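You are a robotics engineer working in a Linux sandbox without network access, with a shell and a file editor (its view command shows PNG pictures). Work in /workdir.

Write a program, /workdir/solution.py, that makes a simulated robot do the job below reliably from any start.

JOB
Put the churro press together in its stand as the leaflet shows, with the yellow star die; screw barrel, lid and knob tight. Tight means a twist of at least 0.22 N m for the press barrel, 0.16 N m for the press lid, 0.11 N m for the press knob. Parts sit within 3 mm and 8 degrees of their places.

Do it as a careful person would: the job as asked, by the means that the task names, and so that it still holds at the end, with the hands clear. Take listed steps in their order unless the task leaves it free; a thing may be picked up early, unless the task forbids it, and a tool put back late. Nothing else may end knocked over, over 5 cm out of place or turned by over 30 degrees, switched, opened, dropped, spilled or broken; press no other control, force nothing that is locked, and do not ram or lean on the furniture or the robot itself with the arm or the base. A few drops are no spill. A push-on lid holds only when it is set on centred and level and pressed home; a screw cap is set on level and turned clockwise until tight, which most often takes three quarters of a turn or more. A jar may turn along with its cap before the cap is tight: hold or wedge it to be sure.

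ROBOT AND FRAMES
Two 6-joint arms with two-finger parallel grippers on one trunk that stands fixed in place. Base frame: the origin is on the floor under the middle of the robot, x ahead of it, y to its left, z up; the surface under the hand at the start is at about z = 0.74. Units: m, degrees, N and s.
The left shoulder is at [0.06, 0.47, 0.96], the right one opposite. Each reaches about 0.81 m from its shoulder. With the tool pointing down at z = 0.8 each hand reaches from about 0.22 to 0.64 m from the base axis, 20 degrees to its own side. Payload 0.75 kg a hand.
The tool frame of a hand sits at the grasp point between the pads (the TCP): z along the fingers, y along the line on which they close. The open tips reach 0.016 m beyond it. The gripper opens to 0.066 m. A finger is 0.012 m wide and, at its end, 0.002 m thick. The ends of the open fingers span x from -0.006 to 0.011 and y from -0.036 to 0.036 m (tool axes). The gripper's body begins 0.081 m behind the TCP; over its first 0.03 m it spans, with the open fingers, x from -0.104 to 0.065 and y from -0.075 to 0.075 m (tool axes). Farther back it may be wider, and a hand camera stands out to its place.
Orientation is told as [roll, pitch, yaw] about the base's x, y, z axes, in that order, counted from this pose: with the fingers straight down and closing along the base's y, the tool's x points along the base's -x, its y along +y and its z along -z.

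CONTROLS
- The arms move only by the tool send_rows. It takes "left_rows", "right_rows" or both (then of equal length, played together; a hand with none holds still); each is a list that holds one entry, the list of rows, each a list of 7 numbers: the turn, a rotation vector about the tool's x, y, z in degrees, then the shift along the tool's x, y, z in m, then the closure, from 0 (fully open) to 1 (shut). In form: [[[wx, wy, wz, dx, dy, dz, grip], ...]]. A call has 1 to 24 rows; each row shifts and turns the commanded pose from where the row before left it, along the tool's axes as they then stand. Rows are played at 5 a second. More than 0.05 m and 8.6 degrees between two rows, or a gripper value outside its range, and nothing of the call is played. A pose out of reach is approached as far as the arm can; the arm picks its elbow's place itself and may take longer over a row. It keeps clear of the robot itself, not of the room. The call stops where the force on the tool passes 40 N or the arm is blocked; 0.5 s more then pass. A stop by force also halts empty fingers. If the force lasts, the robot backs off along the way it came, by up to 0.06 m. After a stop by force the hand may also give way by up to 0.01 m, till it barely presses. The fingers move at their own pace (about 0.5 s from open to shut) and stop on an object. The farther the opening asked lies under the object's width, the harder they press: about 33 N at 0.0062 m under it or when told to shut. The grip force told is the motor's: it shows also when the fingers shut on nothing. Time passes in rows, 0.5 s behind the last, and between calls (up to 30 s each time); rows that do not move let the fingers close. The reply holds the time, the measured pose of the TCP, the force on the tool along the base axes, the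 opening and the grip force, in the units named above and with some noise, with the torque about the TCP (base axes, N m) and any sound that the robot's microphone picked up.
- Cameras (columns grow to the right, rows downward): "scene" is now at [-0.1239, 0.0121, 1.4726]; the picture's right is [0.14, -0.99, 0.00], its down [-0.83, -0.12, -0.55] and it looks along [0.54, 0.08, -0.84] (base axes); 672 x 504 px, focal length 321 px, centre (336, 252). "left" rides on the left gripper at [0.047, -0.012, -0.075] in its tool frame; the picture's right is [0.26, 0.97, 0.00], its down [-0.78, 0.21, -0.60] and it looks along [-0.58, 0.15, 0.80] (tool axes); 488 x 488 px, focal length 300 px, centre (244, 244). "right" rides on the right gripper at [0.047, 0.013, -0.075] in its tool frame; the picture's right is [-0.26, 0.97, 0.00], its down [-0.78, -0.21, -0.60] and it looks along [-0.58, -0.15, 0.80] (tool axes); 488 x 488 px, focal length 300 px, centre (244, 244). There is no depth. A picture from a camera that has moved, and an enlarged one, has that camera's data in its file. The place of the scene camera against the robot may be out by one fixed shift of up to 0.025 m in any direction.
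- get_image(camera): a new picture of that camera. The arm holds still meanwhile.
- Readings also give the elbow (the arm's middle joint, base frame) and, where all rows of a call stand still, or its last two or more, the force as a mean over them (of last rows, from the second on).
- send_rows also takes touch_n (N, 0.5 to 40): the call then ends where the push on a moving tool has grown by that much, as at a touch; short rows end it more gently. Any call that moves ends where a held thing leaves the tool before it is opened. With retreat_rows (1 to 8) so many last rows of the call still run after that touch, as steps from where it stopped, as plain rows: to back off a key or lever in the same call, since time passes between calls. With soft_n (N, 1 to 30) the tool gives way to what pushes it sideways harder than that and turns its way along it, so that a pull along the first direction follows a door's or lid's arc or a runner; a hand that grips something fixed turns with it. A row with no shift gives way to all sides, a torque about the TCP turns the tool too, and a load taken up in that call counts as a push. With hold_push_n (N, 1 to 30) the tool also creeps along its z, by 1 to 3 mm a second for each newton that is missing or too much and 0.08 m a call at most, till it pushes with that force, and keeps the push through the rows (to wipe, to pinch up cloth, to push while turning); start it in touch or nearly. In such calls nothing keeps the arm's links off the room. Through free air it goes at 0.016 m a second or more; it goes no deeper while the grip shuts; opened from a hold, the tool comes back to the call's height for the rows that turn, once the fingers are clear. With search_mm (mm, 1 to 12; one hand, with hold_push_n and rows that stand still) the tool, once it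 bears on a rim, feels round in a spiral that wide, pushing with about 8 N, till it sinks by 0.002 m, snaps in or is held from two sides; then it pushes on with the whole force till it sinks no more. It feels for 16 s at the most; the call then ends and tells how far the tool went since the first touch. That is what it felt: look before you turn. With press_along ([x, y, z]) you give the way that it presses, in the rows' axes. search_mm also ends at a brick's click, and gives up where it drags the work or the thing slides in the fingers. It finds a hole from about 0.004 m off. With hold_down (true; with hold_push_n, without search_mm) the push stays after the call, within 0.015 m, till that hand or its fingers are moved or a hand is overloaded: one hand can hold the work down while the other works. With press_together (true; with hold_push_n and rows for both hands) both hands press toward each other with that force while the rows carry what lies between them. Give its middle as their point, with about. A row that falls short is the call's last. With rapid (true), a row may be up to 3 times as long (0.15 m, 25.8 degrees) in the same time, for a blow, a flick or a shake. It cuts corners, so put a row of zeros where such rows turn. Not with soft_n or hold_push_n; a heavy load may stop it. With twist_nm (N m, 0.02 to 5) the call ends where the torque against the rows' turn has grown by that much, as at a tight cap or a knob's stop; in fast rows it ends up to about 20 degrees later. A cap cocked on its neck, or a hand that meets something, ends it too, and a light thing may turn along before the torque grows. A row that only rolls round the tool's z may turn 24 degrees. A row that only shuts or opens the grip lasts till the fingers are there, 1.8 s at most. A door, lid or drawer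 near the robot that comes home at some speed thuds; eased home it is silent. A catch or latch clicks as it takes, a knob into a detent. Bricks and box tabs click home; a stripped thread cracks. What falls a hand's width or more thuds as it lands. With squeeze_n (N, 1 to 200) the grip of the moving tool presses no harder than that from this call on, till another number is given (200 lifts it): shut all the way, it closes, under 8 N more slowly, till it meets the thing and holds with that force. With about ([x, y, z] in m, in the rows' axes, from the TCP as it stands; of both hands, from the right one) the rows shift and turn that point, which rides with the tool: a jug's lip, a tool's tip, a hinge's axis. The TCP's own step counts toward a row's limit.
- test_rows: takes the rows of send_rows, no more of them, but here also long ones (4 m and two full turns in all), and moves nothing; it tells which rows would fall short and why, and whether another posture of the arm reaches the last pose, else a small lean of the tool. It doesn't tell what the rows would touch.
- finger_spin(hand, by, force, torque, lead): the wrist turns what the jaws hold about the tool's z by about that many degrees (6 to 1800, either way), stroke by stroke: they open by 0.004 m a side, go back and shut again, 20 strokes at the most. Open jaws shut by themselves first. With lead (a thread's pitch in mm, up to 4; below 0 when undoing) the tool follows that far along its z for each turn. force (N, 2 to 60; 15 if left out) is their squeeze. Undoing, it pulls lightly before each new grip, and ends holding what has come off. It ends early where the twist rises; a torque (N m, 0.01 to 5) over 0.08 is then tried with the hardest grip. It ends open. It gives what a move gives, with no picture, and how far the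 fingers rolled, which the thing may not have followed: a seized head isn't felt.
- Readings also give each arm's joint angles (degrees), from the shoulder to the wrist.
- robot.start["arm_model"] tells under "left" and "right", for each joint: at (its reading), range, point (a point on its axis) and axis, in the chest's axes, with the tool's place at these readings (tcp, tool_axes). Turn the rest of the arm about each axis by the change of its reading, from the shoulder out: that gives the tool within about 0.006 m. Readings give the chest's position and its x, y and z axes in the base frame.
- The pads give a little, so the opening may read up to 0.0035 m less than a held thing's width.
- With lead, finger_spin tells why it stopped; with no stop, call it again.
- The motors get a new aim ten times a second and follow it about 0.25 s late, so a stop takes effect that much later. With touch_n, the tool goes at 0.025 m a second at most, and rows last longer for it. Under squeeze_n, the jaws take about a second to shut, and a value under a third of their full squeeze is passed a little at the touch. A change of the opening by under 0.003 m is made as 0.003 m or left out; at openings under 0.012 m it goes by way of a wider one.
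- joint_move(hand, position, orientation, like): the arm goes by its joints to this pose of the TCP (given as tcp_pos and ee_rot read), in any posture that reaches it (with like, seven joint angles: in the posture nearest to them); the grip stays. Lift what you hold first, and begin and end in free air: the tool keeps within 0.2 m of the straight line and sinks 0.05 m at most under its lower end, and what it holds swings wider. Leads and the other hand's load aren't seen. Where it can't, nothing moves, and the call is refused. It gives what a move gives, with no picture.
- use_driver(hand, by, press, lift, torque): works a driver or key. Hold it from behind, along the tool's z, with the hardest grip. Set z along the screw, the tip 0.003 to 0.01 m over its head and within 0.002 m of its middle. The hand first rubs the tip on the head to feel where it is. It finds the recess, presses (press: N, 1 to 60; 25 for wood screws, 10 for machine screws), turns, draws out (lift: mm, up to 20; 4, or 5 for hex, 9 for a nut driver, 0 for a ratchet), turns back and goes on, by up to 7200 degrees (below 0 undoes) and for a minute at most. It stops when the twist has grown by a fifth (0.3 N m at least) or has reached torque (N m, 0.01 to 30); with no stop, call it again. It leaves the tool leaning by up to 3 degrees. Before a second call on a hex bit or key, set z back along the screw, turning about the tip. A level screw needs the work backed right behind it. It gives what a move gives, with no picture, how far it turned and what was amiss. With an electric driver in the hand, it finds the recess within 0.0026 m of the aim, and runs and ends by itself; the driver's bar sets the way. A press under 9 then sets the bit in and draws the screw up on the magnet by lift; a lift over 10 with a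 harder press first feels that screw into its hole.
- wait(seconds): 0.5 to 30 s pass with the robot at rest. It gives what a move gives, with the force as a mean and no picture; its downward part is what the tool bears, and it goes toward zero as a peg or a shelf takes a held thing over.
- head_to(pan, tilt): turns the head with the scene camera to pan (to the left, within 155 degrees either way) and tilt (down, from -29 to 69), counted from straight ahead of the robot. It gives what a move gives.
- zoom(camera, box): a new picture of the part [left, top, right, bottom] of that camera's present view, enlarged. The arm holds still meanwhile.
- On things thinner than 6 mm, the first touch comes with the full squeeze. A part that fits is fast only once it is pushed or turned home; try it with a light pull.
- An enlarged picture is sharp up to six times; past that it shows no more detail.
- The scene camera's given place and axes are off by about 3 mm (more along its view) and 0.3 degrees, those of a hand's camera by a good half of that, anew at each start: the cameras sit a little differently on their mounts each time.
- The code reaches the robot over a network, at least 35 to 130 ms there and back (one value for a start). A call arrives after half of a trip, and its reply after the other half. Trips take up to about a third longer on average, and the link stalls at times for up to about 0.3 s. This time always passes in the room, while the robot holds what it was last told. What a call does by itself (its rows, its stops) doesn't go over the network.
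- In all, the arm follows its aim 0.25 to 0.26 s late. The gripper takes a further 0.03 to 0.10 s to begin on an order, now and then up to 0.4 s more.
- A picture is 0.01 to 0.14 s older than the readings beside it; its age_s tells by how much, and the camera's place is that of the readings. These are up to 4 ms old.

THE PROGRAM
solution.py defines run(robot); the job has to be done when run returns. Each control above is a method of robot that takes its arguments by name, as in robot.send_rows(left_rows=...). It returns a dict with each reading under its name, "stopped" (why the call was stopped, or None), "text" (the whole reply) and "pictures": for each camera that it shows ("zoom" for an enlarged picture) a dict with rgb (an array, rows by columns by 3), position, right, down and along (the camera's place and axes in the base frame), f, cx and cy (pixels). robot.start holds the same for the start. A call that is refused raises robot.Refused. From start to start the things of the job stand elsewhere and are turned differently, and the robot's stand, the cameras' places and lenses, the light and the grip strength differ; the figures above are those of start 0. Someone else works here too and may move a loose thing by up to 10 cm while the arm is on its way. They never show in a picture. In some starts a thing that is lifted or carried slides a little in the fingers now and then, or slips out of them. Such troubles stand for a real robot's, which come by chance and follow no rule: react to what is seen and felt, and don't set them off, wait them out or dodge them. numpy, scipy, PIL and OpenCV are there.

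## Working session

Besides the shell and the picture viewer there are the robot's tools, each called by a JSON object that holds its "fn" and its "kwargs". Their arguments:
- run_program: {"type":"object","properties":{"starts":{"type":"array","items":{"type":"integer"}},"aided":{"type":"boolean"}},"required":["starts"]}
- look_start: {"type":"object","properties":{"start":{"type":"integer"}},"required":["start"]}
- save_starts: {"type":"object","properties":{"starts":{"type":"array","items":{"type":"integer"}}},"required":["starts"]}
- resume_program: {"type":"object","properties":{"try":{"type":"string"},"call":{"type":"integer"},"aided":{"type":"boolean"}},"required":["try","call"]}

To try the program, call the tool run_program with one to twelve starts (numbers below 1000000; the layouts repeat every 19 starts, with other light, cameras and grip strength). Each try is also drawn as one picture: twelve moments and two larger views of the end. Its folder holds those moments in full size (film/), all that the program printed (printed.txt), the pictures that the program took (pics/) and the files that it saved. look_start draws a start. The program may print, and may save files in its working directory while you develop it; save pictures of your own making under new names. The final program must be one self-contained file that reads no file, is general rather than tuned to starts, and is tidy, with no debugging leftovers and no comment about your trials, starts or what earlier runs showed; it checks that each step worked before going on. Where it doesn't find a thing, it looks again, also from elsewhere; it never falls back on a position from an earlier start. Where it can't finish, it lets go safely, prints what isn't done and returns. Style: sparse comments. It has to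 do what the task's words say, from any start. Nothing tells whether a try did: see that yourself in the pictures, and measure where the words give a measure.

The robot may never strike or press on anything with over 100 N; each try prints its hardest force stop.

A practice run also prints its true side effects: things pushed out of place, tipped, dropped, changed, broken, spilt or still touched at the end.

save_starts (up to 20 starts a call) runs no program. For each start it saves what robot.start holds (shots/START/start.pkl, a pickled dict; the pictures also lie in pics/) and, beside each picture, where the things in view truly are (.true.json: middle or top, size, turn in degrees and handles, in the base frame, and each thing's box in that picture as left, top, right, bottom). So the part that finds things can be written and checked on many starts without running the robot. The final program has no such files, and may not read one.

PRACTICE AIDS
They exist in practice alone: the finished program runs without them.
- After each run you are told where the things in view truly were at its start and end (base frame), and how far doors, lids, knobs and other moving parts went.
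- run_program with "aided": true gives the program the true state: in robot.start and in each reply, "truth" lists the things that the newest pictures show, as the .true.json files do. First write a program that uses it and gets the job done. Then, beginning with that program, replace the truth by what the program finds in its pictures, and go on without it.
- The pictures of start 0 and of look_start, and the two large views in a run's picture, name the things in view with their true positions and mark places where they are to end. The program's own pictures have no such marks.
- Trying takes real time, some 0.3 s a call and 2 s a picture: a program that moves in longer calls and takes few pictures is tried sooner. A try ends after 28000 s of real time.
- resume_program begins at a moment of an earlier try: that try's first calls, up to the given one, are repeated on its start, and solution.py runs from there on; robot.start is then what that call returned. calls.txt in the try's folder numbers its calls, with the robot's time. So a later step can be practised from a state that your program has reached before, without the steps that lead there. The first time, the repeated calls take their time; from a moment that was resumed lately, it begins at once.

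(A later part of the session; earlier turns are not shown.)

```bash
cd /workdir && cat src/g_eyes.py src/dd_find.py
```

```text
# ----------------------------------------------------------------- looking

# How far, in mm and degrees, a thing may have shifted unseen.
PLAY = {'hand': ([3, 0.6, 3], [1, 6, 1]), 'stand': ([1, 1, 2], [1.5, 1.5, 8]), 'flat': ([5, 5, 0.1], [0.05, 0.05, 6]),
        'loose': (4, 6)}
LANDMARKS = ('stand', 'ring', 'die', 'green die', 'white die', 'lid', 'bar')


class Eyes:
    def __init__(self, robot, world):
        self.robot, self.world, self.ground = robot, world, None
        self.focal = {camera: data['f'] for camera, data in robot.start['pictures'].items()}
        self.sightings, self.vain = dict.fromkeys(SIDE, 0), dict.fromkeys(LOOKS, 0)

    def face_table(self):
        self.robot.head_to(pan=5, tilt=52)
        self.robot.wait(seconds=0.5)
        data = self.robot.get_image(camera='scene')['pictures']['scene']
        R = Rotation.from_matrix(np.stack([data['right'], data['down'], data['along']], 1)).as_matrix()
        self.world.unknown('scene', pose(R, data['position']), covariance(12, 0.35))

    def zoom(self, camera, low, high):
        return self.robot.zoom(camera=camera, box=np.r_[low, high].round(2).tolist())['pictures']['zoom']

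    def mosaic(self, camera):
        """A wide picture pieced together from enlarged ones."""
        corner, factor, columns = ((84, 120), 4, 3) if camera == 'scene' else ((0, 0), 2, 2)
        size = FRAME[camera] / factor
        tiles = [[self.zoom(camera, corner + size * (i, j), corner + size * (i + 1, j + 1)) for i in range(columns)]
                 for j in range(2)]
        return Picture(dict(tiles[0][0], rgb=np.vstack([np.hstack([tile['rgb'] for tile in row]) for row in tiles])))

    def close_up(self, camera, points, margin):
        """A picture enlarged round points of the room; None where they are out of view."""
        P, frame, f = apply(inv(self.world.pose(camera)), points), FRAME[camera], self.focal[camera]
        P = P[P[:, 2] > 0.02]
        low = ((P[:, :2] - margin) / P[:, 2:] * f + frame / 2).min(0, initial=9e9).clip(0, frame)
        high = ((P[:, :2] + margin) / P[:, 2:] * f + frame / 2).max(0, initial=0).clip(0, frame)
        if (high - low).min() < 5:
            return None
        half = frame / 2 * np.clip(((high - low) / frame).max(), 1 / 6, 1)
        if half[0] > 0.45 * frame[0]:
            return Picture(self.robot.get_image(camera=camera)['pictures'][camera])
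        middle = np.clip((low + high) / 2, half, frame - half)
        return Picture(self.zoom(camera, middle - half, middle + half))

    def variants(self, name, cov):
        """The moves, in its own axes, that a thing may have made unseen."""
        holder = self.world.holder[name]
        if holder in SIDE:
            pad = inv(self.world.local(name)) @ pose(p=PAD)
            swings = [*map(ry, np.radians(range(-60, 61, 5))), *map(rx, np.radians([-15, -8, 8, 15]))]
            slides = [pose(p=self.world.pose(name)[2, :3] * z * MM) for z in (3, -3, -6, -10)]
            return [pad @ pose(R) @ inv(pad) for R in swings] + slides
        if holder and name == 'bar':
            return [pose(rz(a)) for a in np.radians(range(0, 180, 6))]
        if holder and name == 'piston':
            upright = inv(self.world.local(name)) @ levelled(self.world.local(name))
            return [upright @ pose(rot(axis * DEG)) for axis in (0 * UP, *circle(2.5, 0) / MM, *circle(5, 0) / MM)]
        if holder:
            cocked = [pose(rot(np.cross(UP, unit(edge)) * tilt * DEG), edge) @ pose(p=-edge)
                      for edge in circle(SHAPES[name].radius / MM, 0) for tilt in (10, 20) if name not in THREADS]
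            return [pose(p=UP * z * MM) for z in (-6, -3, 3, 6)] + cocked * (name not in TALL)
        spread, axes = np.linalg.eigh(cov[:3, :3])
        return [pose(p=axes[:, 2] * k * max(np.sqrt(spread[2]), 2 * MM)) for k in (-3, -2, -1, 1, 2, 3)]

    def check(self, name, camera, reach=0.006, picture=None, rival=0.0):
        """Looks for a thing near where it should be. Gives the fit's score, False if it is gone, None if hidden."""
        world, shape, holder = self.world, SHAPES[name], self.world.holder[name]
        (T, cov), hidden = world.expect(camera, name), world.screen(camera, [name])
        edges = shape.outline(inv(T)[:3, 3])[0]
        edges = edges[~hidden(apply(T, edges))]
        reach += 2 * np.sqrt(np.trace(cov[:3, :3]))
        picture = len(edges) > 20 and (picture or self.close_up(camera, apply(world.pose(name), edges), reach))
        if not picture:
            note('  hidden', name, camera)
            return None
        mm, degrees = PLAY['hand' if holder in SIDE else holder or ('flat' if name in HEAVY else 'loose')]
        doubt, play = 2 * cov + covariance(0.6, 0.3), covariance(mm, degrees, world.local(name)[:3, :3])
        pixels = int(min(min(reach, 0.02) * picture.f / norm(apply(T, edges)).mean(), 160))
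        fit = picture.fit(shape, T, hidden, doubt)
        if fit.score < 0.88 or world.surprise(camera, name, fit) > 20:
            slid = picture.slide(shape, T, hidden, pixels)
            for share in (0.1, 1):
                other = picture.fit(shape, slid, hidden, doubt + share * play)
                fit = other if other.score > fit.score + 0.03 else fit
        if fit.score < 0.72 and name not in ROUGH:
            others = [picture.fit(shape, picture.slide(shape, T @ move, hidden, pixels), hidden, doubt + 0.2 * play)
                      for move in self.variants(name, cov)]
            other = max(others, key=lambda other: other.score * min(other.share, fit.share) ** 0.5)
            note('   variants %.2f -> %.2f share %.2f' % (fit.score, other.score, other.share))
            fit = other if other.score > max(fit.score + 0.08, 0.66) else fit
        note_fit(world, picture, camera, name, T, fit, hidden)
        if fit.score < LOOKS[name].score:
            return None if fit.share < 0.3 else False
        if world.surprise(camera, name, fit) > (25 if holder in SIDE and name in TALL else 50):
            if fit.score < rival - 0.1:
                return None
            if holder:
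                world.put(name, world.pose(camera) @ fit.T, mm, degrees, holder)
            else:
                world.lay(name, world.pose(camera) @ fit.T)
        world.learn(camera, name, fit)
        return fit.score

    def sees(self, name, *cameras, reach=0.006):
        """Looks with each of the cameras; a poor fit does not overrule a good one."""
        best = 0.0
        for camera in cameras:
            best = max(best, self.check(name, camera, reach, rival=best) or 0.0)
        return best > 0

    def examine(self, name, hand):
        """Looks at a part from close by. One that seems sunk into the table or tray stands on its head."""
        world = self.world
        if not self.check(name, hand, 0.015):
            return world.holder[name] and self.check(name, 'scene')
        T = world.pose(name)
        level = floor(world)[cells(T[:3, 3])]
        if name in ('die', 'knob') and lean(T) < 20 * DEG and 0.006 < level - T[2, 3] < 0.02:
            world.lay(name, pose(p=[*apply(T, SHAPES[name].middle)[:2], level]) @ resting(name, np.pi))
            return self.check(name, hand, 0.015)
        return True

    def seated(self, name, picture):
        """Tells whether a part that was lost sits in the press."""
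        world, seat = self.world, SEATS[name]
        world.put(name, shifted(world.pose('stand'), UP * seat.rest), [1, 1, 3], [1.5, 1.5, 5], 'stand')
        if not (self.check(name, 'scene', 0.01) and norm(world.local(name)[:2, 3]) < 0.004
                and abs(world.local(name)[2, 3] - seat.rest - 0.003) < 0.006
                and shows_colour(picture, name, world.expect('scene', name)[0], world.screen('scene', [name]))):
            world.forget(name)
        return name in world.holder

    def lose(self, name):
        """Notes where a thing was sought in vain, lest something that only looks like it mislead again."""
        height = apply(self.world.pose(name), SHAPES[name].middle)[2] - TABLE
        self.vain[name] += ndimage.binary_fill_holes(distances(self.world, [name], height) < 0.01)
        self.world.forget(name)

    def find(self, name, camera, picture):
        if camera == 'scene':
            area = self.ground.open & (self.vain[name] < 2)
        else:
            area = self.ground.open | self.ground.open.any(0) & (GRID[..., 0] < 0.25)
        fit = search(picture, self.world, camera, name, area)
        if fit:
            self.world.lay(name, self.world.pose(camera) @ fit.T)
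            self.world.learn(camera, name, fit)
        note('FIND', name, camera, fit and '%.2f %s' % (fit.score, where(self.world.pose(name))), truth(name))
        return bool(fit)

    def survey(self):
        """Looks over the whole table: forgets the things that have gone and seeks all that are missing."""
        if 'scene' not in self.world.slot:
            self.face_table()
        world, picture = self.world, self.mosaic('scene')
        for name in world.loose():
            if self.check(name, 'scene', 0.004, picture) is False:
                world.forget(name)
        for group in (HEAVY, [name for name in LOOKS if name not in HEAVY]):
            self.ground = Ground(picture, world)
            for name in group:
                if not (name in world.holder or name in world.offered and self.seated(name, picture)):
                    self.find(name, 'scene', picture)
        self.ground = Ground(picture, world)
        world.keep_out = world.keep_out or self.ground.bulks
        note_survey(world, picture)

    def viewpoints(self, arm, point, distances, room):
        """Random postures from which the arm's camera looks at a point."""
        random, mount, poses = arm.random, MOUNT[arm.hand], []
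        for _ in range(200):
            R = rot(np.r_[random.uniform(-0.7, 0.7, 2), 0]) @ rz(random.uniform(-np.pi, np.pi)) @ DOWN
            ahead = unit(np.r_[random.uniform(-0.15, 0.15, 2), 1]) * random.uniform(*distances)
            ray = rot([0, 0.3, 0]) @ mount[:3, :3] @ ahead
            poses.append(pose(R, point - R @ (mount[:3, 3] + ray)))
        q = self.world.joints(arm.hand, np.array(poses))
        return q[(leeway(q) > 0.05) & (q[:, 2] > 50 * DEG) & (arm.clearance(q) > room)]

    def calibrate(self, arm):
        """Looks at things from the postures that tell most about how the arm differs from its readings."""
        world, floor = self.world, covariance(0.25, 0.25)
        views = [(name, q) for name in LANDMARKS if name in world.holder and self.sightings[arm.hand] < 10
                 for q in self.viewpoints(arm, world.pose(name)[:3, 3], (0.17, 0.27), 0.045)[:40]]

        def worth(view):
            cov = world.expect(arm.hand, *view)[1][:5, :5]
            gain = np.linalg.slogdet(np.eye(5) + np.linalg.solve(floor[:5, :5], cov))[1]
            return gain - 0.4 * abs(view[1] - arm.q).max()

        while views and self.sightings[arm.hand] < 10:
            name, q = views.pop(int(np.argmax([worth(view) for view in views])))
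            arm.travel(q, 0.04)
            if self.check(name, arm.hand):
                self.sightings[arm.hand] += 1
            elif self.check(name, 'scene') is False:
                raise Trouble(f'the {name} is not where it was')

    def hunt(self, arms, name):
        """Seeks a thing with the hands' cameras, from high up, first where the head sees least."""
        world = self.world
        unseen = self.ground.open * (0.1 + covered(world, 'scene', TRAYS)) * (GRID[..., 0] < 0.62)
        if name in world.slot:
            unseen = unseen + (norm(GRID - world.pose(name)[:3, 3] * [1, 1, 0] - UP * TABLE) < 0.1)
        for _ in range(10):
            point = GRID.reshape(-1, 3)[ndimage.uniform_filter(unseen, int(0.2 / CELL)).argmax()]
            unseen = unseen * (norm(GRID - point) > 0.13)
            arm, idle = sorted(arms, key=lambda arm: -SIDE[arm.hand] * point[1])
            idle.park()
            q = self.viewpoints(arm, point, (0.32, 0.42), 0.045)
            T = world.tool(arm.hand, q) @ MOUNT[arm.hand]
            steep = unit(T[:, :3, 3] - point - [0.1, 0, 0])[:, 2] * (T[:, 2, 3] > TABLE + 0.33)
            if steep.any():
                arm.travel(q[steep.argmax()], 0.04)
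                if self.find(name, arm.hand, self.mosaic(arm.hand)):
                    return
        raise Trouble(f'the {name} is nowhere to be seen')


# ----------------------------------------------------------------- finding

Look = namedtuple('Look', 'colour points tilts score')
CELL = 0.0035
GRID = np.stack(np.meshgrid(np.arange(0.16, 0.95, CELL), np.arange(-0.75, 0.9, CELL), [TABLE], indexing='ij'), -1)[:, :, 0]


def circle(radius, z):
    return MM * np.c_[unit(polygon(8, 1))[[0, 4, 2, 6, 1, 5, 3, 7]] * radius, np.ones(8) * z]


# Each thing's colour, points that show it, the tilts at which it may rest, and the least score of a true fit.
LOOKS = {
    'stand': Look('dark', circle(64, 24), (0,), 0.6),
    'tray': Look('pale green', circle((115, 85), 6), (0,), 0.5),
    'second tray': Look('pale green', circle((115, 85), 6), (0,), 0.5),
    'piston': Look('white', circle(12, 14), (0, 94, 85), 0.55),
    'barrel': Look('steel', circle(8, np.linspace(45, 105, 8)), (0, 90, 180, 78, 102), 0.55),
    'ring': Look('red', circle(23, 18), (0, 180, 90, 20), 0.6),
    'lid': Look('red', circle(19, 9), (0, 20, 180, 155, 90), 0.55),
    'die': Look('yellow', circle(15, 16), (0, 42, 20, 180), 0.6),
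    'seal': Look('blue', circle(18.9, 2), (0, 20, 45, 65), 0.55),
    'bar': Look('wood', circle((55, 4), 12), (0, 90), 0.6),
    'green die': Look('green', circle(15, 16), (0,), 0.65),
    'white die': Look('white', circle(15, 16), (0,), 0.7),
    'knob': Look('dark', circle(10, 21), (0, 70, 95, 180), 0.55),
    'piston holder': Look('wood', circle(20, 8), (0,), 0.65),
    'die holder': Look('wood', circle(13.5, 10), (0,), 0.75),
}


def cells(P):
    return tuple(np.clip(np.round((P - GRID[0, 0])[..., :2] / CELL).astype(int), 0, np.subtract(GRID.shape[:2], 1)).T)


def disc(radius):
    return cv2.getStructuringElement(cv2.MORPH_ELLIPSE, (2 * round(radius / CELL) + 1,) * 2)


def blobs(mask):
    """The convex outlines of a map's patches, largest first, as rows and columns."""
    outlines = cv2.findContours(mask.astype(np.uint8), cv2.RETR_EXTERNAL, cv2.CHAIN_APPROX_SIMPLE)[0]
    outlines = sorted(outlines, key=cv2.contourArea, reverse=True)
    return [cv2.approxPolyDP(cv2.convexHull(outline, clockwise=True), 1, True)[:, 0, ::-1] for outline in outlines]


def covered(world, camera, skip, height=0.0):
    """A map of what the robot and the known things hide from a camera."""
    coarse = GRID[1::3, 1::3] + UP * height
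    mask = world.screen(camera, skip)(apply(inv(world.pose(camera)), coarse.reshape(-1, 3)))
    return cv2.resize(mask.reshape(coarse.shape[:2]).astype(np.float32), GRID.shape[1::-1]) > 0.5


def distances(world, names, height):
    """A map of how far it is, up to 20 cm, to the nearest of some things."""
    least = np.full(GRID.shape[:2], 0.2)
    for name in names:
        T, shape = world.pose(name), SHAPES[name]
        near = norm(GRID - apply(T, shape.middle)) < shape.size + 0.2
        least[near] = np.minimum(least[near], shape.distance(apply(inv(T), GRID[near] + UP * height)))
    return least


def floor(world):
    """A map of the height at which things rest: on the table, on a tray or on the plate of the stand."""
    tray, plate = (distances(world, set(names) & set(world.holder), 0.002) < 0 for names in (TRAYS, ['stand']))
    return TABLE + np.maximum(0.006 * tray, 0.028 * plate)


class Ground:
    """Maps of the table from a picture of the scene: how far inside it and how far from anything a point is."""

    def __init__(self, picture, world):
        P = apply(inv(world.pose('scene')), GRID)
        seen, hsv = picture.inside(picture.pixels(P)), picture.hsv[picture.index(P)]
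        sample = hsv[seen & picture.coloured('wood', P) & (abs(GRID[..., 1]) < 0.45)]
        if len(sample) < 1000:
            raise Trouble('the table is not in view')
        tint = hsv - np.median(sample, 0)
        glare = np.clip(tint[..., 2:] / 0.1, 0, 1) * [3.5, -0.05, 0]
        wood = seen & (abs(tint - glare) < [3.5, 0.08, 0.4] + abs(glare)).all(-1)
        top = (wood | (distances(world, set(TRAYS) & set(world.holder), 0.002) < 0.004)).astype(np.uint8)
        whole = cv2.morphologyEx(cv2.morphologyEx(top, cv2.MORPH_OPEN, disc(0.01)), cv2.MORPH_CLOSE, disc(0.02))
        patches = blobs(whole)
        corners = np.vstack([patch for patch in patches if cv2.contourArea(patch) > 0.15 * cv2.contourArea(patches[0])])
        table = cv2.fillConvexPoly(0 * top, cv2.convexHull(corners[:, ::-1].copy()), 1)
        # Bits of the floor look like the table, so its near edge is taken where most of it runs.
        table[:int(np.percentile(whole.argmax(0)[table.any(0)], 35))] = 0
        self.inset = ndimage.distance_transform_edt(table) * CELL
        known = covered(world, 'scene', TRAYS)
        smooth = picture.edge_maps.max(0)[picture.index(P)] < 0.45
        self.room = ndimage.distance_transform_edt(table & top & smooth & ~known) * CELL
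        bulky = cv2.morphologyEx(table & ~top & ~known, cv2.MORPH_OPEN, disc(0.04))
        self.open = (ndimage.maximum_filter1d(table, int(0.12 / CELL), 0) > 0) & (GRID[..., 0] < 0.75)
        self.bulks = []
        for corners in blobs(bulky) if set(HEAVY) <= set(world.holder) else []:
            section = GRID[tuple(corners.T)]
            middle = section.mean(0)
            self.bulks.append((Shape().solid((section - middle)[:, :2] / MM, 0, 260), pose(p=middle)))
            self.open &= outside(section[:, :2], GRID.reshape(-1, 3)).reshape(seen.shape) > 0.01


def resting(name, tilt):
    """The pose of a thing that lies at this tilt with its middle over the origin."""
    T = pose(rx(tilt)) @ pose(rz(30 * DEG * (name == 'ring')), -SHAPES[name].middle)
    return shifted(T, -UP * apply(T, SHAPES[name].skin())[:, 2].min())


def likely_poses(picture, C, name, tilt, spots, blind):
    """Poses in the room at which a thing's colour and edges show best to a camera at C."""
    shape, look, M, found, tilted = SHAPES[name], LOOKS[name], inv(C), [], resting(name, tilt)
    size = norm(apply(tilted, shape.skin())[:, :2]).max()
    for yaw in np.arange(0, DEG * (360 if tilt else SYMMETRY.get(name, 1)), min(1.5 * CELL / size, 20 * DEG)):
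        rest = pose(rz(yaw), UP * 0.007 * (name not in HEAVY)) @ tilted
        left, misses = spots, -4 * blind
        for point in apply(rest, look.points):
            misses = misses + ~picture.coloured(look.colour, apply(M, left + point))
            left, misses = left[misses < 3], misses[misses < 3]
        cells = left[:, :2] // (0.03 + 2 * size) @ [1, 100]
        for cell in np.unique(cells):
            here = left[cells == cell]
            P, _, normals, _ = picture.outline(shape, M @ shifted(rest, here.mean(0)), lambda Q: Q[:, 2] < 0.02)
            if len(P) > 20:
                few = np.linspace(0, len(P) - 1, 40).astype(int)
                rows, columns = picture.index((here @ M[:3, :3].T)[:, None] + apply(M @ rest, P[few]))
                votes = picture.edge_maps[direction_bins(normals[few]), rows, columns].mean(1)
                found.append((votes.max(), shifted(rest, here[votes.argmax()])))
    best = []
    for _, T in sorted(found, key=lambda entry: -entry[0]):
        if len(best) < 8 and all(norm(apply(T, look.points) - apply(B, look.points)).max() > 0.012 for B in best):
            best.append(T)
    return best


def shows_colour(picture, name, T, hidden):
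    P = apply(T, LOOKS[name].points)
    P = P[picture.inside(picture.pixels(P)) & ~hidden(P)]
    return picture.coloured(LOOKS[name].colour, P).sum() >= len(P) / 2


def search(picture, world, camera, name, area):
    """The best fit of a thing anywhere in an area of the table, or None."""
    C, hidden, shape = world.pose(camera), world.screen(camera, [name]), world.laden(name)
    area = area & picture.inside(picture.pixels(apply(inv(C), GRID))) & ~covered(world, camera, HEAVY, 0.035)
    others, stand = {other for other in world.loose() if (other in TRAYS) == (name in TRAYS)}, {'stand'}
    area &= ~ndimage.binary_fill_holes(distances(world, others - stand, 0.012) < 0.01)
    area &= distances(world, others & stand, 0.04) > (-0.01 if name == 'seal' else 0.01)
    spots = GRID[area] + np.outer(distances(world, others & stand, 0.012)[area] < 0, UP * 0.021)
    blind = covered(world, camera, HEAVY)[area] * (name not in HEAVY)
    doubt = ([4, 4, 1 if name in TRAYS else 15], [0.3, 0.3, 3]) if name in HEAVY else (5, 3)
    fits = [(0.0, None)]

    def attempt(T):
        fit = picture.fit(shape, inv(C) @ T, hidden, covariance(*doubt, T[:3, :3]), (7, 5, 4, 3, 2, 2))
        worth = fit.score * fit.share ** 0.25 - (lean(T) > 0.2) * (0.02 if shape.size > 0.05 else 0.12)
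        note_candidate(name, lean(T), C, fit, worth)
        if worth > max(fits[-1][0], LOOKS[name].score) and shows_colour(picture, name, fit.T, hidden):
            fits.append((worth, fit))
        return worth

    for tilt in np.radians(LOOKS[name].tilts):
        poses = sorted(likely_poses(picture, C, name, tilt, spots, blind), key=attempt) if fits[-1][0] < 0.76 else []
        # The edge of its shadow may draw a fit away from a thing.
        for T, step in product(poses[:-3:-1], [*circle(3, 0), *circle(6.5, 0)]):
            if not tilt and fits[-1][0] < 0.7:
                attempt(shifted(T, step))
    if name == 'barrel' and len(fits) > 1:
        T = C @ fits[-1][1].T
        for end_for_end in (pose(), pose(rx(np.pi), 2 * shape.middle)):
            for step in circle(3, 0):
                attempt(shifted(T @ end_for_end, step))
    return fits[-1][1]
```

```bash
cd /workdir && grep -n -E "SUNK piston|SITS piston|TROUBLE|STOP" runs/047_start189/log.txt | head -20; for d in runs/047_start*; do echo -n "$d: "; grep -h -E "SUNK piston" $d/log.txt | cut -c1-110 | head -3 | tr '\n' ';'; echo; done
```

```text
545: 506   688 SUNK piston left 50.9 (-0.3 -2.3 111.9 lean 2.6 yaw 149)
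581: 522   706 TROUBLE the barrel is not where it was @ mount:1956 > insert:1762 > sight_seat:1752
611: 549   742 TROUBLE the press has come out of its stand @ mount:1953
626: 558   749 TROUBLE the press has come out of its stand @ mount:1953
641: 567   755 TROUBLE the press has come out of its stand @ mount:1953
656: 576   762 TROUBLE the press has come out of its stand @ mount:1953
671: 585   769 TROUBLE the press has come out of its stand @ mount:1953
686: 594   776 TROUBLE the press has come out of its stand @ mount:1953
701: 603   783 TROUBLE the press has come out of its stand @ mount:1953
runs/047_start171:  534   780 SUNK piston left -3.6 (0.3 -0.1 57.5 lean 2.7 yaw -120); 620   877 SUNK piston left -2.9 (0.4 -0.6 58.2 lean 2.1 yaw -75);
runs/047_start173:  525   733 SUNK piston left -3.3 (-0.2 -0.1 57.6 lean 1.9 yaw -44);
runs/047_start174:  478   647 SUNK piston left -2.7 (-0.2 0.0 58.3 lean 2.3 yaw -119);
runs/047_start175:  499   666 SUNK piston left -2.7 (-0.3 -0.0 58.3 lean 2.7 yaw -43);
runs/047_start177:  543   733 SUNK piston left -3.2 (0.0 0.8 57.8 lean 0.5 yaw -119);
runs/047_start178:  524   726 SUNK piston left -2.8 (-0.1 0.4 58.2 lean 2.1 yaw 164);
runs/047_start182:  755  1041 SUNK piston left -3.2 (-0.9 4.5 57.9 lean 2.7 yaw -90);
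runs/047_start183:  578   822 SUNK piston left -3.1 (0.1 0.3 57.9 lean 1.9 yaw -153);
runs/047_start184:  576   891 SUNK piston left -2.9 (-0.0 -0.8 58.0 lean 0.6 yaw 119);
runs/047_start185:  541   753 SUNK piston left -2.6 (-0.3 0.4 58.3 lean 1.9 yaw -74);
runs/047_start186:  582   813 SUNK piston left -3.0 (0.1 0.6 58.0 lean 2.0 yaw -45);
runs/047_start189:  506   688 SUNK piston left 50.9 (-0.3 -2.3 111.9 lean 2.6 yaw 149);
```

```bash
cd /workdir && cat dev/ed.py dev/lg.sh dev/sm.sh dev/x9.py; cat dev/x14.py
```

```text
def sub(f,*pairs):
    f='/workdir/'+(f if '/' in f else 'src/'+f);s=open(f).read()
    for a,b in zip(pairs[::2],pairs[1::2]):
        assert s.count(a)==1,(f,a,s.count(a));s=s.replace(a,b)
    open(f,'w').write(s)
def cut(f,a,b,new):
    f='/workdir/'+(f if '/' in f else 'src/'+f);s=open(f).read();i=s.index(a);j=s.index(b,i) if b else len(s);open(f,'w').write(s[:i]+new+s[j:])
#!/bin/bash
# lg.sh run from to
awk -v a=$2 -v b=$3 '$1>=a && $1<=b' runs/$1/log.txt | sed 's/  */ /g; s/ @ .*> \([a-z_]*:[0-9]* > [a-z_]*\):[0-9]*$/ @ \1/; s/score //; s/share /sh /; s/lean/L/; s/yaw/Y/; s/^ \([0-9]*\) [0-9]*/\1/' | cut -c1-${4:-150}
#!/bin/bash
# sm.sh runNumber
for d in runs/$1_start*; do s=${d##*start}; echo "== $s (layout $((s%19)))  $(tail -1 $d/log.txt) $(grep -c . $d/printed.txt)"; grep -E "DROP |ROUTE|TROUBLE|SUNK|TIGHT|CAUGHT|ANEW|BAR |Error|SET DOWN" $d/log.txt | sed 's/  */ /g; s/ @ .*> \([a-z_]*\):[0-9]* > \([a-z_]*\):[0-9]*$/ @\1>\2/; s/^ *\([0-9]*\) [0-9]* /\1 /; s/SUNK \([a-z]*\) left \([-0-9.]*\).*/\1 \2/; s/SET DOWN \([a-z]*\).*/relay/; s/ idle.*//; s/\(CAUGHT [A-Za-z]*\).*/\1/; s/\(askew [-0-9.]*\).*/\1/; s/TROUBLE/!!/' | cut -c1-90 | tr '\n' ';'; echo; done
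real_run,real_persist=run,Job.persist
def persist(self,step,*a):
    note('STEP',step.__name__,*a,'cpu %.0f'%time.process_time());real_persist(self,step,*a);checkpoint('_'.join([step.__name__,*a]),self)
Job.persist=persist
def run(robot):
    try: real_run(Spy(robot))
    except Exception: note(traceback.format_exc());print(traceback.format_exc()[-400:])
    note('END cpu %.0f'%time.process_time())
def revive(robot,run,tag,world=None):
    fake_module();n,DEV.truth,job=pickle.load(open(f'/workdir/runs/{run}/cp_{tag}.pkl','rb'))
    w=pickle.load(open(f'/workdir/runs/{run}/{world}.pkl','rb'))[0] if world else job.world
    for o in (job,job.eyes,*job.arms): o.robot,o.world=robot,w
    w.read(robot.start)
    for a in job.arms: a.reply,a.aim,a.lost=robot.start,a.q,True
    return job
def run(robot):
    robot=Spy(robot);s=start_number()
    try:
        tag,names={162:('die',['seal','barrel']),163:('bar',['knob'])}[s]
        job=revive(robot,'044_start%d'%s,'mount_'+tag)
        job.world.forget(names[0]);job.world.offered.add('seal');job.recover()
        for n in names: job.persist(job.mount,n)
        if n=='knob': job.persist(job.square_bar)
        job.recover()
    except Exception: note(traceback.format_exc());print(traceback.format_exc()[-400:])
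    note('END')
```

```bash
cd /workdir && dev/lg.sh 047_start189 478 507 130 | tail -45; echo; dev/lg.sh 047_start182 715 757 130 | tail -48
```

```text
478 line up [-0.80 -0.05 -2.08 -0.04 -0.21 0.03]
479 line up [ 0.05 0.44 0.79 0.27 -0.30 0.00]
480 lower [ 0.07 0.40 -0.61 0.19 -0.25 0.03] pushed 0.0 [9.6, 28.6, 5.1]
481 lower [ 0.07 0.41 -12.21 0.19 -0.25 0.03] pushed 1.0 [9.0, 27.9, 5.8]
482 lower [-0.19 0.15 -11.62 0.07 -0.24 0.06] pushed 1.7 [8.2, 23.9, 3.3]
483 lower [-0.06 0.19 -8.80 0.16 -0.30 0.07] pushed 0.0 [8.7, 26.9, 5.4]
484 lower [-0.31 0.02 -8.92 0.05 -0.29 0.09] pushed 1.5 [6.9, 22.7, 3.1]
485 lower [-0.47 -0.47 -8.33 -0.03 -0.23 0.10] pushed 2.2 [8.8, 26.1, 4.8]
486 lower [-0.10 0.48 -4.18 0.16 -0.31 0.10] pushed 0.0 [9.6, 27.3, 5.0]
487 lower [-0.55 0.29 -4.37 0.08 -0.26 0.21] pushed 1.5 [8.9, 26.6, 3.8]
488 lower [-0.73 -0.09 -2.20 -0.00 -0.20 0.13] pushed 0.2 [8.8, 26.3, 4.7]
489 lower [-0.80 0.64 -0.05 0.11 -0.22 0.22] pushed 0.0 [9.5, 27.1, 3.1]
490 lower [-0.17 1.15 -104.32 0.11 -0.42 0.31] pushed 0.0 [8.5, 28.8, 3.1]
491 lower [-0.41 0.76 -100.13 -0.08 -0.35 0.36] pushed 0.5 [8.6, 26.2, 4.3]
492 lower [-0.35 1.09 -94.61 -0.10 -0.40 0.41] pushed 0.0 [9.5, 26.0, 3.0]
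493 lower [-0.48 0.34 -90.69 -0.31 -0.38 0.57] pushed 0.9 [8.7, 22.8, 2.1]
494 lower [-0.47 0.64 -85.47 -0.38 -0.34 0.61] pushed 0.1 [7.5, 23.2, 2.0]
495 lower [-0.86 0.66 -82.19 -0.65 -0.21 0.66] pushed 1.9 [6.1, 19.6, 1.7]
496 lower [-0.74 0.99 -77.47 -0.75 -0.21 0.70] pushed 1.7 [7.2, 18.2, 3.0]
497 lower [-0.65 0.18 -75.04 -0.89 -0.10 0.82] pushed 4.6 [5.4, 16.6, 3.9]
498 lower [-0.48 0.40 -70.65 -1.08 -0.04 0.77] pushed 4.9 [4.9, 14.7, 2.2]
499 lower [-0.45 0.91 -65.92 -1.15 0.01 0.80] pushed 4.7 [4.8, 14.6, 2.4]
500 lower [-0.78 -0.17 -64.56 -1.51 0.15 0.85] pushed 8.9 [3.8, 9.0, 4.6]
501 lower [-0.42 0.49 -59.88 -1.57 0.19 0.97] pushed 8.9 [2.7, 9.4, 4.1]
502 lower [-0.02 0.71 -56.38 -1.75 0.26 0.91] pushed 10.3 [3.0, 7.7, 3.9]
503 lower [-0.94 0.10 -54.40 -2.05 0.48 0.94] pushed 13.7 [0.5, 3.4, 5.6]
504 lower [-0.73 -0.08 -48.94 -2.03 0.47 0.96] pushed 12.6 [1.8, 4.1, 6.6]
505 lower [-0.53 -0.10 -42.77 -2.04 0.41 0.99] pushed 10.6 [1.3, 4.2, 4.5]
506 lower [-1.12 -2.17 -41.88 -2.52 0.75 0.72] pushed 15.4 [1.5, 4.4, 6.4]
506 SUNK piston left 50.9 (-0.3 -2.3 111.9 L 2.6 Y 149)

715 lower [-0.39 0.88 -8.60 0.07 -0.19 0.00] pushed 0.0 [11.7, 26.5, 7.1]
716 lower [-0.59 0.53 -8.71 -0.02 -0.15 0.01] pushed 1.5 [9.6, 22.7, 4.4]
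717 lower [-0.78 -0.21 -8.02 -0.11 -0.12 0.01] pushed 2.1 [11.7, 25.8, 6.2]
718 lower [-0.58 0.49 -3.60 0.07 -0.19 0.01] pushed 0.0 [11.1, 27.5, 6.8]
719 lower [-0.58 0.49 -3.50 0.07 -0.19 0.01] pushed 1.4 [11.9, 27.9, 6.3]
720 lower [-0.77 0.24 -2.91 -0.02 -0.16 0.01] pushed 2.1 [12.2, 26.7, 5.8]
721 lower [-0.37 0.70 0.00 0.07 -0.19 0.01] pushed 0.0 [10.0, 27.8, 6.2]
722 lower [-0.67 0.62 -105.70 0.07 -0.19 0.12] pushed 0.0 [11.6, 26.2, 5.4]
723 lower [-0.75 1.13 -99.70 0.07 -0.19 0.13] pushed 0.0 [11.5, 27.0, 5.2]
724 lower [-0.35 -0.50 -96.03 -0.21 -0.09 0.14] pushed 1.2 [10.2, 23.6, 5.5]
725 lower [-0.49 0.60 -87.91 -0.06 0.01 0.19] pushed 0.0 [11.6, 25.7, 4.7]
726 lower [ 0.10 1.45 -82.21 -0.09 -0.06 0.23] pushed 0.0 [10.6, 25.4, 4.0]
727 lower [-0.49 1.17 -77.63 -0.23 0.14 0.07] pushed 0.0 [9.3, 23.6, 3.4]
728 lower [-0.78 0.28 -74.86 -0.42 0.21 0.08] pushed 2.4 [8.1, 21.2, 4.5]
729 lower [-0.73 0.41 -70.57 -0.49 0.31 0.06] pushed 2.9 [8.5, 20.1, 3.7]
730 lower [-0.12 0.94 -63.38 -0.51 0.24 -0.01] pushed 0.0 [7.6, 21.0, 3.5]
731 lower [-0.79 0.53 -60.50 -0.67 0.38 0.07] pushed 2.3 [9.1, 17.8, 4.2]
732 lower [-0.18 0.69 -56.11 -0.77 0.41 0.08] pushed 2.6 [8.0, 17.4, 2.8]
733 lower [ 0.53 0.75 -51.23 -0.86 0.45 0.08] pushed 2.2 [7.2, 17.1, 2.5]
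734 lower [ 0.55 1.84 -45.93 -0.83 0.51 0.16] pushed 1.3 [6.8, 16.3, 3.4]
735 lower [ 0.53 -0.23 -44.21 -1.31 0.68 -0.03] pushed 5.1 [5.6, 13.5, 4.5]
736 lower [ 0.12 -0.61 -41.24 -1.49 0.75 0.08] pushed 7.2 [5.2, 9.7, 4.6]
737 lower [ 0.38 -1.25 -38.61 -1.81 0.79 -0.10] pushed 9.8 [3.6, 6.5, 5.0]
738 lower [ 0.01 -1.71 -35.57 -2.06 0.96 -0.01] pushed 11.8 [2.4, 5.3, 6.1]
739 lower [-0.22 -1.35 -31.81 -2.23 1.09 -0.04] pushed 13.0 [1.6, 2.5, 6.8]
740 lower [-0.16 -1.61 -26.94 -2.33 1.12 -0.13] pushed 12.6 [0.9, 2.8, 6.2]
741 lower [-0.72 -1.66 -21.17 -2.42 1.15 -0.13] pushed 11.1 [2.2, 2.9, 6.1]
742 lower [-0.83 -1.03 -15.27 -2.42 1.15 -0.03] pushed 9.5 [0.8, 2.7, 5.8]
743 lower [-1.06 -1.25 -9.97 -2.42 1.15 -0.13] pushed 8.6 [1.8, 2.9, 6.5]
744 lower [-0.78 -1.21 -3.88 -2.45 1.08 -0.10] pushed 6.7 [0.4, 1.8, 5.7]
745 lower [-0.79 -0.54 0.20 -2.54 1.12 0.01] pushed 5.2 [2.3, 2.9, 6.1]
746 lower [-0.98 -0.74 -10.61 -2.54 1.12 0.01] pushed 0.0 [2.8, 3.1, 7.0]
747 lower [-0.87 -0.44 -9.01 -2.54 1.12 0.01] pushed 0.0 [2.7, 2.2, 6.2]
748 lower [-1.12 -0.48 -8.72 -2.60 1.23 0.19] pushed 1.1 [3.3, 3.2, 6.5]
749 lower [-0.97 -0.60 -6.62 -2.61 1.22 0.09] pushed 0.0 [2.3, 2.8, 6.1]
750 lower [-0.56 0.35 -4.51 -2.51 1.19 0.09] pushed 0.0 [3.2, 4.4, 6.8]
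751 lower [-0.65 0.20 -4.23 -2.61 1.22 0.09] pushed 1.1 [3.3, 2.9, 6.2]
752 lower [-0.35 0.75 -2.01 -2.51 1.19 0.09] pushed 0.0 [2.2, 3.7, 7.2]
753 lower [-0.24 0.95 -0.41 -2.51 1.19 0.09] pushed 0.0 [2.5, 3.7, 6.5]
754 lower [-0.24 0.95 -0.41 -2.51 1.19 0.09] pushed 0.4 [2.1, 3.8, 7.1]
755 lower [-0.17 0.68 0.19 -2.47 1.31 0.04] pushed 0.0 [3.5, 0.8, 5.8]
755 SUNK piston left -3.2 (-0.9 4.5 57.9 L 2.7 Y -90)
```

```bash
cd /workdir && grep -E "TROUBLE|SUNK|PLAN|in hand" runs/047_start182/log.txt | sed 's/  */ /g' | cut -c1-170 | tail -32
```

```text
1133 1521 PLAN bar left tilt 30 cost 2.2 (direct 2.2, first 0.4 last 0.1) 0
1151 1549 in hand bar 20.9 (33.8 -0.9 -42.2 lean 29.9 yaw -1) TRUE@1151 [0.347, -0.069, 0.784] y59 t0
1158 1553 in hand bar 20.9 (33.6 -0.9 -41.9 lean 30.1 yaw -1) TRUE@1158 [0.332, 0.108, 1.005] y87 t1
1184 1587 SUNK bar left 4.0 (-1.2 2.4 226.3 lean 0.7 yaw -179)
1192 1592 in hand bar 20.9 (41.1 -0.4 -29.2 lean 13.7 yaw -0) TRUE@1192 [0.332, 0.108, 1.025] y87 t17
1214 1617 SUNK bar left 5.0 (-0.3 3.1 227.3 lean 0.3 yaw -179)
1222 1621 in hand bar 20.9 (43.7 -0.4 -17.1 lean 0.2 yaw -0) TRUE@1222 [0.332, 0.107, 1.024] y87 t14
1245 1652 SUNK bar left 5.6 (0.2 2.3 227.9 lean 0.3 yaw -179)
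1252 1656 in hand bar 20.9 (44.2 -0.9 -4.8 lean 14.2 yaw -0) TRUE@1252 [0.331, 0.106, 1.022] y87 t14
1279 1686 SUNK bar left -3.2 (-0.1 1.6 219.1 lean 0.4 yaw -179)
1280 1686 in hand bar 20.9 (33.8 -0.7 19.7 lean 45.5 yaw -0) TRUE@1280 [0.296, 0.129, 0.99] y87 t30
1290 1706 in hand bar 20.9 (33.8 -0.4 19.9 lean 45.6 yaw -1) TRUE@1290 [0.285, 0.143, 1.013] y-93 t1
1312 1732 SUNK bar left 12.0 (-3.0 0.4 234.3 lean 1.2 yaw 1)
1320 1738 in hand bar 20.9 (25.6 -0.4 27.6 lean 58.5 yaw -0) TRUE@1320 [0.284, 0.141, 1.033] y-93 t15
1336 1760 SUNK bar left 23.3 (-1.0 -0.2 245.6 lean 0.7 yaw 1)
1344 1766 in hand bar 20.9 (21.5 -0.7 31.7 lean 63.5 yaw -2) TRUE@1344 [0.284, 0.141, 1.021] y-93 t2
1356 1785 SUNK bar left 28.7 (1.5 2.0 251.1 lean 0.7 yaw 1)
1357 1787 TROUBLE the bar does not go into its place @ mount:1956 > insert:1773
1358 1789 TROUBLE there is no room to set the bar down @ recover:1999 > unload:1990 > set_down:1685
1358 1789 TROUBLE there is no room to set the bar down @ recover:1999 > unload:1990 > set_down:1685
1358 1789 TROUBLE there is no room to set the bar down @ recover:1999 > unload:1990 > set_down:1685
1358 1789 TROUBLE there is no room to set the bar down @ recover:1999 > unload:1990 > set_down:1685
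1358 1789 TROUBLE there is no room to set the bar down @ recover:1999 > unload:1990 > set_down:1685
1358 1789 TROUBLE there is no room to set the bar down @ recover:1999 > unload:1990 > set_down:1685
1358 1789 TROUBLE there is no room to set the bar down @ recover:1999 > unload:1990 > set_down:1685
1358 1789 TROUBLE there is no room to set the bar down @ recover:1999 > unload:1990 > set_down:1685
1358 1789 TROUBLE there is no room to set the bar down @ recover:1999 > unload:1990 > set_down:1685
1358 1789 TROUBLE there is no room to set the bar down @ recover:1999 > unload:1990 > set_down:1685
1358 1789 TROUBLE there is no room to set the bar down @ recover:1999 > unload:1990 > set_down:1685
1358 1789 TROUBLE there is no room to set the bar down @ recover:1999 > unload:1990 > set_down:1685
1358 1789 TROUBLE there is no room to set the bar down @ recover:1999 > unload:1990 > set_down:1685
1358 1789 TROUBLE there is no room to set the bar down @ recover:1999 > unload:1990 > set_down:1685
```

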